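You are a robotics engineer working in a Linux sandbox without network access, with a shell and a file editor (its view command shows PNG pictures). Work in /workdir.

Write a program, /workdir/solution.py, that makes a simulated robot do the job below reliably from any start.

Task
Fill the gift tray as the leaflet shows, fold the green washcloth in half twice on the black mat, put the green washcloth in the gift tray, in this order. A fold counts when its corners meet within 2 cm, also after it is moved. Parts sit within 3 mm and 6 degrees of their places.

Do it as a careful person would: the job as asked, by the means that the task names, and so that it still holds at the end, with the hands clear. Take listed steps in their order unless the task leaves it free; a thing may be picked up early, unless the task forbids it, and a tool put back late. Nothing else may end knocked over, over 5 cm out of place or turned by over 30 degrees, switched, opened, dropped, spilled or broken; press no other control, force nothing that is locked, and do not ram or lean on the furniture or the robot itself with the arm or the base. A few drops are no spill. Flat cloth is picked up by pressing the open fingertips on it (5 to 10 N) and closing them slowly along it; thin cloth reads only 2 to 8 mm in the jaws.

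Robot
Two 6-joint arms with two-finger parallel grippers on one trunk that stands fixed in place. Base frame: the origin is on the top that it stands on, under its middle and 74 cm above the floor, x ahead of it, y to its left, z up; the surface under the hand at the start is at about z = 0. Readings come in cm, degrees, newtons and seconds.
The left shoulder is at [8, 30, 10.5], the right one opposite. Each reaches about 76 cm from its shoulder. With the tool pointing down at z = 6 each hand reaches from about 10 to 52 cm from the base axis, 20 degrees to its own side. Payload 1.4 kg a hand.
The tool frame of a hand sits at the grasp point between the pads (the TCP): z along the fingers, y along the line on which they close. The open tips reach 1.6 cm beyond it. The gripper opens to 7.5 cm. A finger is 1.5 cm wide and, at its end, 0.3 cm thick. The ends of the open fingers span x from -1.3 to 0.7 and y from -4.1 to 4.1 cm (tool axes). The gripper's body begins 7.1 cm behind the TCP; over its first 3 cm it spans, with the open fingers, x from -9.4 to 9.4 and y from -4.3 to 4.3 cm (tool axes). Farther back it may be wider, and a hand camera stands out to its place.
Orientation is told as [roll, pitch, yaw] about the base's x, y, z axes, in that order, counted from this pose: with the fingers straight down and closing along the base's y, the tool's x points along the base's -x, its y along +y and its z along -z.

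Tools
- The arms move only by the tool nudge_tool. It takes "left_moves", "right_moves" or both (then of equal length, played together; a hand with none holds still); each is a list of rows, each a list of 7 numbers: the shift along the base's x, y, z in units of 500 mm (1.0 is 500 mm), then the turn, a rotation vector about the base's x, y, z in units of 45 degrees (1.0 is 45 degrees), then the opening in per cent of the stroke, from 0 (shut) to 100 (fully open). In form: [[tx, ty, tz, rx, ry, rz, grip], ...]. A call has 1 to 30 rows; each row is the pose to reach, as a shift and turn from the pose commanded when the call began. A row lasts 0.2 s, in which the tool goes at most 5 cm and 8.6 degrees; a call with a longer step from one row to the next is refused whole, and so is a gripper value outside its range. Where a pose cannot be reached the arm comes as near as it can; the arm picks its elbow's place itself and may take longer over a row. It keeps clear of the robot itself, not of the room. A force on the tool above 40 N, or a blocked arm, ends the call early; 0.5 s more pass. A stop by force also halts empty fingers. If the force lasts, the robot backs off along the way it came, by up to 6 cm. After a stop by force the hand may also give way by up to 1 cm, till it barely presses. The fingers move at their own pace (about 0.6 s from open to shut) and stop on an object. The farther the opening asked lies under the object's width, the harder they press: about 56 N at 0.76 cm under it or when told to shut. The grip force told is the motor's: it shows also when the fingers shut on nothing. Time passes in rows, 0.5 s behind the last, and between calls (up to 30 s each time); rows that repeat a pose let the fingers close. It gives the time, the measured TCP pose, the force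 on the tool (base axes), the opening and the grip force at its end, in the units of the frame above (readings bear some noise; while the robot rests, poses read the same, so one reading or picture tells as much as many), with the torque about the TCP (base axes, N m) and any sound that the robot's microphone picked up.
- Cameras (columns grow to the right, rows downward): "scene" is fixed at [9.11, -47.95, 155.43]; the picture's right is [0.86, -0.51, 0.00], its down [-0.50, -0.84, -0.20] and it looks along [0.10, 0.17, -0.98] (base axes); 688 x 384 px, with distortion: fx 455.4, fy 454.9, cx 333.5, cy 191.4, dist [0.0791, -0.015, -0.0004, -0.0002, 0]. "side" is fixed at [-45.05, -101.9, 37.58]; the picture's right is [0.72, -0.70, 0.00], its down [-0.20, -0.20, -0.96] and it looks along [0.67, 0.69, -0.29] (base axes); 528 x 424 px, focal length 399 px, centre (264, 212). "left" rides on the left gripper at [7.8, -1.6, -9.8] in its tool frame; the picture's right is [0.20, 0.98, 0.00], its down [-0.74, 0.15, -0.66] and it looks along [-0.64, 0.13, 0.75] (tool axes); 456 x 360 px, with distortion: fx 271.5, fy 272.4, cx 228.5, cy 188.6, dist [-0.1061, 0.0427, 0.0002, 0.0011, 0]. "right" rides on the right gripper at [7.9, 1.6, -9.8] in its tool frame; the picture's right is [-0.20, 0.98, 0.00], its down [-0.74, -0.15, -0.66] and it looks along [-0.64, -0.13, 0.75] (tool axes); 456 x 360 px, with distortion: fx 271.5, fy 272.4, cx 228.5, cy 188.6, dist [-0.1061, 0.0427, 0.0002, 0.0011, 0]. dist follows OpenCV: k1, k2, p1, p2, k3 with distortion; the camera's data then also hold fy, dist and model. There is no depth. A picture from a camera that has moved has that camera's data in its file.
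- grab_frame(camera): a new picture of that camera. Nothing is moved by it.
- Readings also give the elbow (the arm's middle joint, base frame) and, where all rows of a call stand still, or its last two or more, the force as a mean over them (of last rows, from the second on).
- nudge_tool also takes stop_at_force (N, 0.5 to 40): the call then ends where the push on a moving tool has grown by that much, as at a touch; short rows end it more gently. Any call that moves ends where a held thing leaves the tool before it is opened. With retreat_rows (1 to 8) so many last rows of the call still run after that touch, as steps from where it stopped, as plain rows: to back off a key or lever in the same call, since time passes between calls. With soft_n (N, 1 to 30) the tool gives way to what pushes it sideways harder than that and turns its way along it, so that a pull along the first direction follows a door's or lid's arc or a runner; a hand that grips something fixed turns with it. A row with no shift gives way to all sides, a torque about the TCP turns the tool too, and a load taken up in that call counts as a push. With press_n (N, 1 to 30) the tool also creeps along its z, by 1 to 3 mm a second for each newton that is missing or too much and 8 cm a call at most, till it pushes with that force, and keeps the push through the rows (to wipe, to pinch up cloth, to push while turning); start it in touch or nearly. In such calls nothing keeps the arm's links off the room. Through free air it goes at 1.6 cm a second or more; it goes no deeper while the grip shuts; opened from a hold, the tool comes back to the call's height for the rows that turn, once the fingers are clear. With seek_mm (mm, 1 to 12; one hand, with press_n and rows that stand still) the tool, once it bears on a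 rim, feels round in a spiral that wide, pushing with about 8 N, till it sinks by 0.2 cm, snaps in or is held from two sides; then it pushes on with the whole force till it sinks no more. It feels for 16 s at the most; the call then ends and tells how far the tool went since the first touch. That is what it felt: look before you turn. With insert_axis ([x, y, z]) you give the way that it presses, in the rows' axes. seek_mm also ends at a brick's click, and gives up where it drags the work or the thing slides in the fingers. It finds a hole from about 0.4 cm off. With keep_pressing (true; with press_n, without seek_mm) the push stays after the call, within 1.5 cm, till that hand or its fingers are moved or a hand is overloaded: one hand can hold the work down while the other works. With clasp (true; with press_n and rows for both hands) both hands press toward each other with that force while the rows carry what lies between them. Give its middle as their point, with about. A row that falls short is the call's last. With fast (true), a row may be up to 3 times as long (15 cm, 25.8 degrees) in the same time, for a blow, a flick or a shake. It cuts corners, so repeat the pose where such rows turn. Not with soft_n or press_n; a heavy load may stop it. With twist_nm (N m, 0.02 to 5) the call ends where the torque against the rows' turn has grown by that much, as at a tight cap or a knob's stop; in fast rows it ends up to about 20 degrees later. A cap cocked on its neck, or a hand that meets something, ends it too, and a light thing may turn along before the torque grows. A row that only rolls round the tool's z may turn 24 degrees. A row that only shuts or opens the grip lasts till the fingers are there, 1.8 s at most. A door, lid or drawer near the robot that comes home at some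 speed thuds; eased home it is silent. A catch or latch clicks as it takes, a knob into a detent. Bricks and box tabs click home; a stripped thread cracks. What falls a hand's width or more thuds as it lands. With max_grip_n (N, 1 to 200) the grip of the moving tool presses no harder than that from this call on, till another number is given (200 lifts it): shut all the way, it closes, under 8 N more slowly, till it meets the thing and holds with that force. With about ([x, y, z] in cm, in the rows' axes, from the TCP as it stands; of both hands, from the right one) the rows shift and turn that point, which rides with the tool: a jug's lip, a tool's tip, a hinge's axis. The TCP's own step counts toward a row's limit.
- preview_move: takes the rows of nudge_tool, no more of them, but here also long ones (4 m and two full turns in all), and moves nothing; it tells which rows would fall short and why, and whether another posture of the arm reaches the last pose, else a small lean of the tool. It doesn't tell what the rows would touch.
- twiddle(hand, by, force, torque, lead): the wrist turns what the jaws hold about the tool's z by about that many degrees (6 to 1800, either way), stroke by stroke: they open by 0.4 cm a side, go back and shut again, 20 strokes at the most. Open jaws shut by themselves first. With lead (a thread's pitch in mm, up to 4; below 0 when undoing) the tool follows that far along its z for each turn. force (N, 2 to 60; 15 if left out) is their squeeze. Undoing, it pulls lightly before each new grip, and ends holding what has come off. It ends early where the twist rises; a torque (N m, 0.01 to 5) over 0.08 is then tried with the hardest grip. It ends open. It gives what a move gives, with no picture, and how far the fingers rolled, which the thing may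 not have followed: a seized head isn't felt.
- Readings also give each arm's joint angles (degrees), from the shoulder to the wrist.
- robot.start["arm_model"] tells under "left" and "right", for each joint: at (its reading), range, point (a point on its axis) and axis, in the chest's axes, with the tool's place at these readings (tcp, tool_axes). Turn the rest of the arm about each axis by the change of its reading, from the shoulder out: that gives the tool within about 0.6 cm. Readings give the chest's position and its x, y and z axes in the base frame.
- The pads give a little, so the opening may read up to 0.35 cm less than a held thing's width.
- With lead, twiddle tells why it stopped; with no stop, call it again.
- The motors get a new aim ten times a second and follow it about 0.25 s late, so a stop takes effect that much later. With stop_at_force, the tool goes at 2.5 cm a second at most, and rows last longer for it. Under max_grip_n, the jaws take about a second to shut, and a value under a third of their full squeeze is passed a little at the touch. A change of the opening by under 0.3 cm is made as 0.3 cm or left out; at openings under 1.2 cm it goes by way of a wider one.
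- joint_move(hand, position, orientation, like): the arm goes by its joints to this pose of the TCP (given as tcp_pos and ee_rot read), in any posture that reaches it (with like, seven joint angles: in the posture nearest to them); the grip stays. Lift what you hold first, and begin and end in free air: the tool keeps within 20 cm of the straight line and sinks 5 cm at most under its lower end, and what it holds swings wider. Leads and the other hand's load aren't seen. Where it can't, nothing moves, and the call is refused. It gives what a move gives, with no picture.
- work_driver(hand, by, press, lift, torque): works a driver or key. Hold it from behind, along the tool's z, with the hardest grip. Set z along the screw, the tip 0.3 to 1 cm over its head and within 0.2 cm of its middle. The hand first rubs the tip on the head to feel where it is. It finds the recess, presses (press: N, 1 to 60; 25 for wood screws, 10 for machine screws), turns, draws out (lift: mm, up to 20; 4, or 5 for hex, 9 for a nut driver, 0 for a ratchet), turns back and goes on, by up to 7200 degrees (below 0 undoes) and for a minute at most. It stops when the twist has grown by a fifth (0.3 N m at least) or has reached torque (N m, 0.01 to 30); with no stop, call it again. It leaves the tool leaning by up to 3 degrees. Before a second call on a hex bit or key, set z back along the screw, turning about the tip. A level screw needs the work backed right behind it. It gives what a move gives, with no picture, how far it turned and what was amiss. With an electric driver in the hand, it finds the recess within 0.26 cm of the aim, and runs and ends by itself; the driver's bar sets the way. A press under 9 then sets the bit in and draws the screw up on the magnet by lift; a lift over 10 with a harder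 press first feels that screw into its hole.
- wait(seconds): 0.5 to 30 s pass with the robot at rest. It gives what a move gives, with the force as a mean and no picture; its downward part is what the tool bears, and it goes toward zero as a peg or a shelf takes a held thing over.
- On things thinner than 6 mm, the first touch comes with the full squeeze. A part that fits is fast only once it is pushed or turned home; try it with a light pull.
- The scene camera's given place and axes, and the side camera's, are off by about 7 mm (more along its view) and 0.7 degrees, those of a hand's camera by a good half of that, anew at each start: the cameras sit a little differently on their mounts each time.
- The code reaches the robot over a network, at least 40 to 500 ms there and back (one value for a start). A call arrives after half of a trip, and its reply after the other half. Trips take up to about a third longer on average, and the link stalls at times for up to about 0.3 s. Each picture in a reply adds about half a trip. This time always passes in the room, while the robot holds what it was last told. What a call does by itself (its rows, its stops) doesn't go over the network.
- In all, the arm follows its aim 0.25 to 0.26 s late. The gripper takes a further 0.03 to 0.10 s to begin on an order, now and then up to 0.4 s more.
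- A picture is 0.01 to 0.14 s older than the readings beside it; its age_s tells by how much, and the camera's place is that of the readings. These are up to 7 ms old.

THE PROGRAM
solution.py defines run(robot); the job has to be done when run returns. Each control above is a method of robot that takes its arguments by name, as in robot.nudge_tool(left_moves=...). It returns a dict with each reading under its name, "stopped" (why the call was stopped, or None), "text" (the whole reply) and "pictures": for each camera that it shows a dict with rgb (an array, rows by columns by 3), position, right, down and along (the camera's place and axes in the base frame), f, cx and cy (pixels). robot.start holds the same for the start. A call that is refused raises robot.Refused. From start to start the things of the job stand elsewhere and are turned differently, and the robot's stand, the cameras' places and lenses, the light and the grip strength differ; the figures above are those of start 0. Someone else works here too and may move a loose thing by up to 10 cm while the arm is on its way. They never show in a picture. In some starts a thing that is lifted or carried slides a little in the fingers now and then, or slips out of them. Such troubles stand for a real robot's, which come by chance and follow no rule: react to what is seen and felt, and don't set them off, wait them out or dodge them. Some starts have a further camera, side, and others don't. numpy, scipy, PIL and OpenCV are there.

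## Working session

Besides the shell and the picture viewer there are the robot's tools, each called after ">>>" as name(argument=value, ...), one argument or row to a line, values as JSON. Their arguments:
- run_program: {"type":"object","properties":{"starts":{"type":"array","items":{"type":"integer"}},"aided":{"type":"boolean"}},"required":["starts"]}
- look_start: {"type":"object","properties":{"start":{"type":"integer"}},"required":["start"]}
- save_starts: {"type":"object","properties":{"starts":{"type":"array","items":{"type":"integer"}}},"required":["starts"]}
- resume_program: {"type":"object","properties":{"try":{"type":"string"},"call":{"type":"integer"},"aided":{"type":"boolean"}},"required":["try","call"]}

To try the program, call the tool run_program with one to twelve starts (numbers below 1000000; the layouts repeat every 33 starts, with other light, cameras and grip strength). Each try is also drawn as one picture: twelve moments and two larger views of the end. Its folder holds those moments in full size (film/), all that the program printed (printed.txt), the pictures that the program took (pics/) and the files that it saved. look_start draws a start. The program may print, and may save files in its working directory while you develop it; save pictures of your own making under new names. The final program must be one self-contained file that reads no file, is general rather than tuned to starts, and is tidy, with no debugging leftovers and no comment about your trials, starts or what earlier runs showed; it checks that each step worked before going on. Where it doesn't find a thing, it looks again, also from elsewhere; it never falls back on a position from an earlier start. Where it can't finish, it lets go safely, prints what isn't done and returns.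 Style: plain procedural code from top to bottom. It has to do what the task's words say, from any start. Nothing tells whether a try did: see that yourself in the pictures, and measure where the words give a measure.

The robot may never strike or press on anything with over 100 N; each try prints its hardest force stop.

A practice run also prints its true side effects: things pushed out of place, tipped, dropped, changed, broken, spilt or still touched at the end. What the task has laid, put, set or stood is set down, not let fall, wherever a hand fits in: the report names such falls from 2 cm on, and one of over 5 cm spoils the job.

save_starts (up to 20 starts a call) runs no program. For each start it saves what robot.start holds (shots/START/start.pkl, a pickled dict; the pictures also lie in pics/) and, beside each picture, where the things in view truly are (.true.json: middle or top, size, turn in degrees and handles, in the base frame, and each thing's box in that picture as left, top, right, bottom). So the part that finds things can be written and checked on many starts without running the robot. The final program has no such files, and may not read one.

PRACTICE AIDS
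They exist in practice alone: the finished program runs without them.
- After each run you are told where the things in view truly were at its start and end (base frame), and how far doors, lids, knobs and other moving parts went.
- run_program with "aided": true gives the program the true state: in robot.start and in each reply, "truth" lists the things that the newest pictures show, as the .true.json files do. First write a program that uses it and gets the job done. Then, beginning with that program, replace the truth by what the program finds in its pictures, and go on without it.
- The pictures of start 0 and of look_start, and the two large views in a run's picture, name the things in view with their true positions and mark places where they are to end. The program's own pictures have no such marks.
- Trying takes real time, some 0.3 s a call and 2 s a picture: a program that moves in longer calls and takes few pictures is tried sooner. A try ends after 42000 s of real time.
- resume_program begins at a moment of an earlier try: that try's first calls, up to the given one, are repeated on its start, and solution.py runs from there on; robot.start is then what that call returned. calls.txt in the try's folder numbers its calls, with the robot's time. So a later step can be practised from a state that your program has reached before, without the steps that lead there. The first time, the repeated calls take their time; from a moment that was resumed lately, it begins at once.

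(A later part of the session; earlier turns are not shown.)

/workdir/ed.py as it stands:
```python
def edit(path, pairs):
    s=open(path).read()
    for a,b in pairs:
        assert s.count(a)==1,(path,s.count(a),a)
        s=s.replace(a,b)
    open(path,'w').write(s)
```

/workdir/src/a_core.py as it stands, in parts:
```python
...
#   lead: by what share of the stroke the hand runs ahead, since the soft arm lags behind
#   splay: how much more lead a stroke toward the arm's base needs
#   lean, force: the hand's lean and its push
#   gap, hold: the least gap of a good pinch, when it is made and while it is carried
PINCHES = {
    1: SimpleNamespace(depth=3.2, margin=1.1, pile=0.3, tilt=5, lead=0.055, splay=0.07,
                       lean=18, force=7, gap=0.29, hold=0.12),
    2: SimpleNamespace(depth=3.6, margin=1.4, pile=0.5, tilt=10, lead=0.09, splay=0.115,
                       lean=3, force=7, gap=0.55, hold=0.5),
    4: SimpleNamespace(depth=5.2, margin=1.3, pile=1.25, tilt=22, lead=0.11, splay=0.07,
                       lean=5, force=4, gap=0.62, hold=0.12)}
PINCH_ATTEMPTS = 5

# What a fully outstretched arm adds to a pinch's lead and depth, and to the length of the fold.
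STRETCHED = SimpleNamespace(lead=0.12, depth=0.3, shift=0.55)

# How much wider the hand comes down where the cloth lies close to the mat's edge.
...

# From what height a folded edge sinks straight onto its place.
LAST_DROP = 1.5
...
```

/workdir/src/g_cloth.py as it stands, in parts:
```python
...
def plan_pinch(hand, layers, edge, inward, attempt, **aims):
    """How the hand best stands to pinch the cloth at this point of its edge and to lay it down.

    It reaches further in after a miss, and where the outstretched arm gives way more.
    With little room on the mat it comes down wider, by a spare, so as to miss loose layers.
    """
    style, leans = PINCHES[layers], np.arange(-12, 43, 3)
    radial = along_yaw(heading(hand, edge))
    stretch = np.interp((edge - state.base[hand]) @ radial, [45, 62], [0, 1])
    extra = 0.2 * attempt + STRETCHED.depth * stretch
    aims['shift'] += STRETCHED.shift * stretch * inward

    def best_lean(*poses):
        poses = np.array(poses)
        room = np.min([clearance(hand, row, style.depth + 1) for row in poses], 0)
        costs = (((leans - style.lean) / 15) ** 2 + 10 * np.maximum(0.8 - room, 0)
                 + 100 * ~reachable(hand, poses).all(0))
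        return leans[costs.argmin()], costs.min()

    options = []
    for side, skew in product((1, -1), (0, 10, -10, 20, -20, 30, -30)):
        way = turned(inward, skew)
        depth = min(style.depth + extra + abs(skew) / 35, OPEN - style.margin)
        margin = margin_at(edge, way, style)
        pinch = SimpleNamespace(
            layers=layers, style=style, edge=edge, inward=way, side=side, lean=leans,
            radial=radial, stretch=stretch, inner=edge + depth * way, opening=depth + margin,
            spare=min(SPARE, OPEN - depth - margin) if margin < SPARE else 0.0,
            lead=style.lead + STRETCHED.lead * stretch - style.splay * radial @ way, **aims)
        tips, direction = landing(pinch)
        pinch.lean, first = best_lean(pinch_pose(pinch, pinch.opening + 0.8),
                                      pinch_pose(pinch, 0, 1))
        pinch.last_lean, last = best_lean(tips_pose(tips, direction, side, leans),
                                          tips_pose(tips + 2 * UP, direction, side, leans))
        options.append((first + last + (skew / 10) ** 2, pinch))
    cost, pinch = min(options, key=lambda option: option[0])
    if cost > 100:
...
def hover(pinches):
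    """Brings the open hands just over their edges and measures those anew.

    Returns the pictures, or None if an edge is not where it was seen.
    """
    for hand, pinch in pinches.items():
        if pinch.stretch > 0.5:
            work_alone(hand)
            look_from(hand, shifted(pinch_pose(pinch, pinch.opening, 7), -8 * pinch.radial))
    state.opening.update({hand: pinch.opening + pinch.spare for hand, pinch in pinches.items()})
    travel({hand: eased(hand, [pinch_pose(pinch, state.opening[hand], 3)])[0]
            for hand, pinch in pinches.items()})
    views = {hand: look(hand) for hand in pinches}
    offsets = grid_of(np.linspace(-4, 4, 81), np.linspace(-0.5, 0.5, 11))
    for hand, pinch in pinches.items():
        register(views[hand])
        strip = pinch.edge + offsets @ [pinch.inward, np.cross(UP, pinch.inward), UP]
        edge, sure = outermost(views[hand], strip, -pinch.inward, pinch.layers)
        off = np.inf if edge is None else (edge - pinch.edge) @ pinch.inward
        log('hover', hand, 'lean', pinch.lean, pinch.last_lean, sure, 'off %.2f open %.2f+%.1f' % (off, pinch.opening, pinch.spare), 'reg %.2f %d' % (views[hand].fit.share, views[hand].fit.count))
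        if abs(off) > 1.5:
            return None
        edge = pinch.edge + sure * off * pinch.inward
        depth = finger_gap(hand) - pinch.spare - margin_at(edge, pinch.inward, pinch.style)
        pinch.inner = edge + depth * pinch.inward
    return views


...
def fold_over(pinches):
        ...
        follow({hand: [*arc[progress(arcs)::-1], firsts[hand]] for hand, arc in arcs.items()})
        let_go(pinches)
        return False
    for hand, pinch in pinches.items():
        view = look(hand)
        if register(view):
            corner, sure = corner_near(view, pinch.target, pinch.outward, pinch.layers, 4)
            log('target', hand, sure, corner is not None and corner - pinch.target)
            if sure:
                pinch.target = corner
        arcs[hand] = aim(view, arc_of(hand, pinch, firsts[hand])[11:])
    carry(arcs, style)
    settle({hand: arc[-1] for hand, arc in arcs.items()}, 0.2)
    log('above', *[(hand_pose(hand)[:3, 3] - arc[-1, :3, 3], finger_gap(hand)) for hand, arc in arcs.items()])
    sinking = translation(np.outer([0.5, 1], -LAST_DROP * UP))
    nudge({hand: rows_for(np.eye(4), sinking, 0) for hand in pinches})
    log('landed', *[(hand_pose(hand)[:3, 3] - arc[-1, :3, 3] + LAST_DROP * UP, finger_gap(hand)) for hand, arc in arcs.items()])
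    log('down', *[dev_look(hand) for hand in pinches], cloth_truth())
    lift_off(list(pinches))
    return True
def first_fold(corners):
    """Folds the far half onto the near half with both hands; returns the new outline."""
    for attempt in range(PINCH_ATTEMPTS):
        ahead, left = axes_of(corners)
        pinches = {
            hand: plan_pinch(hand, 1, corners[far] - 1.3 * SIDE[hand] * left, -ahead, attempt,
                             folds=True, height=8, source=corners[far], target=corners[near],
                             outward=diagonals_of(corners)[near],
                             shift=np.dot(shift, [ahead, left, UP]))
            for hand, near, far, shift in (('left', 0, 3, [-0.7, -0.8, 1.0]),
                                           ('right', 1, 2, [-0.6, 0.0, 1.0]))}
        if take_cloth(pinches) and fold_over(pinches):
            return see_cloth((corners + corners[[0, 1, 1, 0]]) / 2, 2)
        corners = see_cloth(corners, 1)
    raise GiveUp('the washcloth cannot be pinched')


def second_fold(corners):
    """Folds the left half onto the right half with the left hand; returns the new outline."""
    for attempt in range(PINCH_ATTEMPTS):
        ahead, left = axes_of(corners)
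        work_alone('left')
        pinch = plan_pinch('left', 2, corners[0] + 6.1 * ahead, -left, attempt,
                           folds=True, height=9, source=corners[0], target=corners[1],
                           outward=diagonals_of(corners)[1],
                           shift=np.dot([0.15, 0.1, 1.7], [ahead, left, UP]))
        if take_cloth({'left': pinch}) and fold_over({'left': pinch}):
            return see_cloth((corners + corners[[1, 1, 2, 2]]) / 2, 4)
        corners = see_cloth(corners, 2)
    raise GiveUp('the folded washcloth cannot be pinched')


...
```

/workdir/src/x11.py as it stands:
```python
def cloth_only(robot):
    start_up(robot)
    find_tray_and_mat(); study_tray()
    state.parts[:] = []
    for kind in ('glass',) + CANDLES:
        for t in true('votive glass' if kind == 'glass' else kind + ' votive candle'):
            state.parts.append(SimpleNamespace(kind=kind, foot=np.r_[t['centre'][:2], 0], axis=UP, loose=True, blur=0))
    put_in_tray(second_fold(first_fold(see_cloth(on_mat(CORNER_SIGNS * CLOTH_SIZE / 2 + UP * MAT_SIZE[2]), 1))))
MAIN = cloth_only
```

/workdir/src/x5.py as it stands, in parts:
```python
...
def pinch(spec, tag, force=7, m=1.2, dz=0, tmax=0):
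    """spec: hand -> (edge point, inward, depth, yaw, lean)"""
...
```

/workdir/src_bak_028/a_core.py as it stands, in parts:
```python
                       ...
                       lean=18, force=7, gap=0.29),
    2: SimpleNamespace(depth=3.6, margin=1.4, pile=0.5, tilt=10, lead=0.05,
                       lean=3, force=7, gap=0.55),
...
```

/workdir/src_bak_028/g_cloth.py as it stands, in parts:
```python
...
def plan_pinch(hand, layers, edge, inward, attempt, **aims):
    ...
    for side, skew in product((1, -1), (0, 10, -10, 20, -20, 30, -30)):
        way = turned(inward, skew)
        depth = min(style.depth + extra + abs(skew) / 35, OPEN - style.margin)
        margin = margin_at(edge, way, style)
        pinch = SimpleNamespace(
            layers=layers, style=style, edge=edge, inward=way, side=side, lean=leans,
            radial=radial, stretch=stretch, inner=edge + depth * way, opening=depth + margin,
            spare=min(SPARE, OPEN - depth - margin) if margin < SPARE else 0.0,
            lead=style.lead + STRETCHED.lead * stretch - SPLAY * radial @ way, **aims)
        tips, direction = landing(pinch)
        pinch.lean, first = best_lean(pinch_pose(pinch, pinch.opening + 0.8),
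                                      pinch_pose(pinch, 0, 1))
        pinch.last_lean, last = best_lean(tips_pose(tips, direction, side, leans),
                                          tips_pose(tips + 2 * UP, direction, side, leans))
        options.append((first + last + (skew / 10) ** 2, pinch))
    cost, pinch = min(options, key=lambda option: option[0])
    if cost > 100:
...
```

```bash
cd /workdir; cat > e1.py <<'EOF'
from ed import edit
edit('src/g_cloth.py', [
("- style.splay * radial @ way", "- SPLAY * radial @ way"),
("    extra = 0.2 * attempt + STRETCHED.depth * stretch\n", "    extra = max(0.2 * attempt, STRETCHED.depth * stretch)\n"),
('''            radial=radial, stretch=stretch, inner=edge + depth * way, opening=depth + margin,
''', '''            radial=radial, stretch=stretch, leeway=1.5 + 0.5 * attempt,
            inner=edge + depth * way, opening=depth + margin,
'''),
("        if abs(off) > 1.5:\n", "        if abs(off) > pinch.leeway:\n"),
('''            if sure:
                pinch.target = corner
''', '''            if sure:
                drag = (pinch.target - corner) @ pinch.inward
                pinch.target = corner - 0.8 * max(drag - USUAL_DRAG, 0) * pinch.inward
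'''),
('[-0.7, -0.8, 1.0]', '[-0.85, -0.95, 1.0]'),
('[-0.6, 0.0, 1.0]', '[-0.7, 0.2, 1.0]'),
('[0.15, 0.1, 1.7]', '[0.15, 0.05, 1.7]'),
])
edit('src/a_core.py', [
("#   splay: how much more lead a stroke toward the arm's base needs\n", ""),
("lead=0.055, splay=0.07,", "lead=0.055,"),
("lead=0.09, splay=0.115,", "lead=0.05,"),
("lead=0.11, splay=0.07,", "lead=0.11,"),
('''PINCH_ATTEMPTS = 5
''', '''PINCH_ATTEMPTS = 5

# How much more lead a stroke needs that runs toward the arm's base.
SPLAY = 0.07
'''),
("shift=0.55)", "shift=0.25)"),
('''# From what height''', '''# How far a pinch usually drags the cloth; any more has gone into the jaws and will unroll.
USUAL_DRAG = 1.2

# From what height'''),
])
EOF
python3 e1.py && ./build.sh dev x11.py; timeout 500 python3 t27.py 2>&1 | tail -3; ./build.sh && python3 lint.py; cp solution.py final_v2.py; rm -rf src_bak_v2; mkdir src_bak_v2; cp src/*.py src_bak_v2/
sed -n '/^def plan_pinch/,/^def first_fold/p' solution.py
```

```text
built 2199 lines
   ['spread_out', 'lay_in_bay'] left 9 clear 0.7 at [25.35 -3.23  2.29] 
   ['raise_hands', 'spread_out'] left 4 clear 0.8 at [25.35 -3.23  4.04] 
time [120.79999999999998]
built 2094 lines
unused ['run']
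long [] trail []
spacing []
def plan_pinch(hand, layers, edge, inward, attempt, **aims):
    """How the hand best stands to pinch the cloth at this point of its edge and to lay it down.

    It reaches further in after a miss, and where the outstretched arm gives way more.
    With little room on the mat it comes down wider, by a spare, so as to miss loose layers.
    """
    style, leans = PINCHES[layers], np.arange(-12, 43, 3)
    radial = along_yaw(heading(hand, edge))
    stretch = np.interp((edge - state.base[hand]) @ radial, [45, 62], [0, 1])
    extra = max(0.2 * attempt, STRETCHED.depth * stretch)
    aims['shift'] += STRETCHED.shift * stretch * inward

    def best_lean(*poses):
        poses = np.array(poses)
        room = np.min([clearance(hand, row, style.depth + 1) for row in poses], 0)
        costs = (((leans - style.lean) / 15) ** 2 + 10 * np.maximum(0.8 - room, 0)
                 + 100 * ~reachable(hand, poses).all(0))
        return leans[costs.argmin()], costs.min()

    options = []
    for side, skew in product((1, -1), (0, 10, -10, 20, -20, 30, -30)):
        way = turned(inward, skew)
        depth = min(style.depth + extra + abs(skew) / 35, OPEN - style.margin)
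        margin = margin_at(edge, way, style)
        pinch = SimpleNamespace(
            layers=layers, style=style, edge=edge, inward=way, side=side, lean=leans,
            radial=radial, stretch=stretch, leeway=1.5 + 0.5 * attempt,
            inner=edge + depth * way, opening=depth + margin,
            spare=min(SPARE, OPEN - depth - margin) if margin < SPARE else 0.0,
            lead=style.lead + STRETCHED.lead * stretch - SPLAY * radial @ way, **aims)
        tips, direction = landing(pinch)
        pinch.lean, first = best_lean(pinch_pose(pinch, pinch.opening + 0.8),
                                      pinch_pose(pinch, 0, 1))
        pinch.last_lean, last = best_lean(tips_pose(tips, direction, side, leans),
                                          tips_pose(tips + 2 * UP, direction, side, leans))
        options.append((first + last + (skew / 10) ** 2, pinch))
    cost, pinch = min(options, key=lambda option: option[0])
    if cost > 100:
        raise GiveUp('the washcloth is out of reach')
    return pinch


def hover(pinches):
    """Brings the open hands just over their edges and measures those anew.

    Returns the pictures, or None if an edge is not where it was seen.
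    """
    for hand, pinch in pinches.items():
        if pinch.stretch > 0.5:
            work_alone(hand)
            look_from(hand, shifted(pinch_pose(pinch, pinch.opening, 7), -8 * pinch.radial))
    state.opening.update({hand: pinch.opening + pinch.spare for hand, pinch in pinches.items()})
    travel({hand: eased(hand, [pinch_pose(pinch, state.opening[hand], 3)])[0]
            for hand, pinch in pinches.items()})
    views = {hand: look(hand) for hand in pinches}
    offsets = grid_of(np.linspace(-4, 4, 81), np.linspace(-0.5, 0.5, 11))
    for hand, pinch in pinches.items():
        register(views[hand])
        strip = pinch.edge + offsets @ [pinch.inward, np.cross(UP, pinch.inward), UP]
        edge, sure = outermost(views[hand], strip, -pinch.inward, pinch.layers)
        off = np.inf if edge is None else (edge - pinch.edge) @ pinch.inward
        if abs(off) > pinch.leeway:
            return None
        edge = pinch.edge + sure * off * pinch.inward
        depth = finger_gap(hand) - pinch.spare - margin_at(edge, pinch.inward, pinch.style)
        pinch.inner = edge + depth * pinch.inward
    return views


def close_on(pinches, views):
    """Presses the open fingertips on the cloth and sweeps the outer finger to the inner one."""
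    goals = {hand: aim(views[hand], pinch_pose(pinch, pinch.opening, 1.0))
             for hand, pinch in pinches.items()}
    if any(pinch.spare for pinch in pinches.values()):
        follow({hand: [aim(views[hand], pinch_pose(pinch, state.opening[hand], 1.0))]
                for hand, pinch in pinches.items()})
        state.opening.update({hand: pinch.opening for hand, pinch in pinches.items()})
    follow({hand: [goal] for hand, goal in goals.items()})
    settle(goals, 0.2)
    force = max(pinch.style.force for pinch in pinches.values())
    press_down(pinches, force, 5, max_grip_n=200)
    state.opening.update({hand: 0.0 for hand in pinches})
    for _ in range(4):
        count, rows = max(int((max(map(finger_gap, pinches)) - 1.6) / 0.35), 0), {}
        for hand, pinch in pinches.items():
            gaps = np.linspace(finger_gap(hand), min(finger_gap(hand), 1.6), count + 1)
            poses = np.array([pinch_pose(pinch, gap) for gap in [*gaps, gaps[-1]]])
            rows[hand] = rows_for(poses[0], poses[1:], np.r_[gaps[1:], 0])
        if not nudge(rows, press_n=force, insert_axis=DOWN):
            break


def raise_hands(hands):
    follow({hand: eased(hand, [shifted(hand_pose(hand), 7 * UP)]) for hand in hands}, step=2)


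def spread_out(hand, inward, style):
    """Lets go with the inner finger standing, so that the outer one smooths the edge flat."""
    gaps = np.linspace(1.3, style.depth + 1, 9)
    state.opening[hand] = gaps[-1]
    nudge({hand: rows_for(np.eye(4), translation(-(gaps[:, None] - 0.8) / 2 * inward), gaps)})
    raise_hands([hand])


def let_go(pinches):
    for hand, pinch in pinches.items():
        spread_out(hand, pinch.inward, pinch.style)


def take_cloth(pinches):
    """Pinches the cloth with these hands; if one gets no good hold, all let go again."""
    views = hover(pinches)
    if views is None:
        raise_hands(pinches)
        return False
    close_on(pinches, views)
    if all(pinch.style.gap < finger_gap(hand) < 2 for hand, pinch in pinches.items()):
        return True
    let_go(pinches)
    return False


def progress(paths):
    """The number of the pose on their paths that the hands have come to."""
    return min(norm(path[:, :3, 3] - hand_pose(hand)[:3, 3]).argmin()
               for hand, path in paths.items())


def carry(paths, style, step=3.5):
    """Takes the pinched cloth along these paths; returns whether every hand still holds it."""
    for _ in range(4):
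        stopped = follow(paths, step)
        if min(finger_gap(hand) for hand in paths) < style.hold:
            return False
        if not stopped:
            break
        paths = {hand: path[min(progress(paths) + 1, len(path) - 1):]
                 for hand, path in paths.items()}
    return True


def lift_off(hands):
    """Opens the fingers a little and draws them up out of the cloth."""
    lifts, gaps = np.array([0.1, 0.2, 0.3, 1, 2.5, 4.5, 7]), np.array([1.4, 2.2, 3, 3, 3, 3, 3])
    state.opening.update({hand: gaps[-1] for hand in hands})
    paths = {hand: eased(hand, shifted(hand_pose(hand), lifts[:, None] * UP)) for hand in hands}
    if nudge({hand: rows_for(hand_pose(hand), path, gaps) for hand, path in paths.items()}):
        follow({hand: path[-1:] for hand, path in paths.items()})


def arc_of(hand, pinch, first):
    """The way from the pinch over the cloth to just above the landing."""
    shares = np.linspace(0, 1, 17)[1:, None]
    last = tips_pose(*landing(pinch), pinch.side, pinch.last_lean)
    lifts = np.clip(2.5 * pinch.height * np.minimum(shares, 1 - shares), LAST_DROP, pinch.height)
    return eased(hand, shifted(between(first, last, len(shares)), lifts * UP))


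def fold_over(pinches):
    """Lays the pinched edge on the opposite one, which is measured again on the way.

    If a layer slips out of a hand, the edge is laid back and False is returned.
    """
    style = pinches['left'].style
    firsts = {hand: tips_pose(tips_of(hand), pinch.inward, pinch.side, pinch.lean)
              for hand, pinch in pinches.items()}
    arcs = {hand: arc_of(hand, pinch, firsts[hand])[:11] for hand, pinch in pinches.items()}
    if not carry(arcs, style):
        follow({hand: [*arc[progress(arcs)::-1], firsts[hand]] for hand, arc in arcs.items()})
        let_go(pinches)
        return False
    for hand, pinch in pinches.items():
        view = look(hand)
        if register(view):
            corner, sure = corner_near(view, pinch.target, pinch.outward, pinch.layers, 4)
            if sure:
                drag = (pinch.target - corner) @ pinch.inward
                pinch.target = corner - 0.8 * max(drag - USUAL_DRAG, 0) * pinch.inward
        arcs[hand] = aim(view, arc_of(hand, pinch, firsts[hand])[11:])
    carry(arcs, style)
    settle({hand: arc[-1] for hand, arc in arcs.items()}, 0.2)
    sinking = translation(np.outer([0.5, 1], -LAST_DROP * UP))
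    nudge({hand: rows_for(np.eye(4), sinking, 0) for hand in pinches})
    lift_off(list(pinches))
    return True


def first_fold(corners):
```

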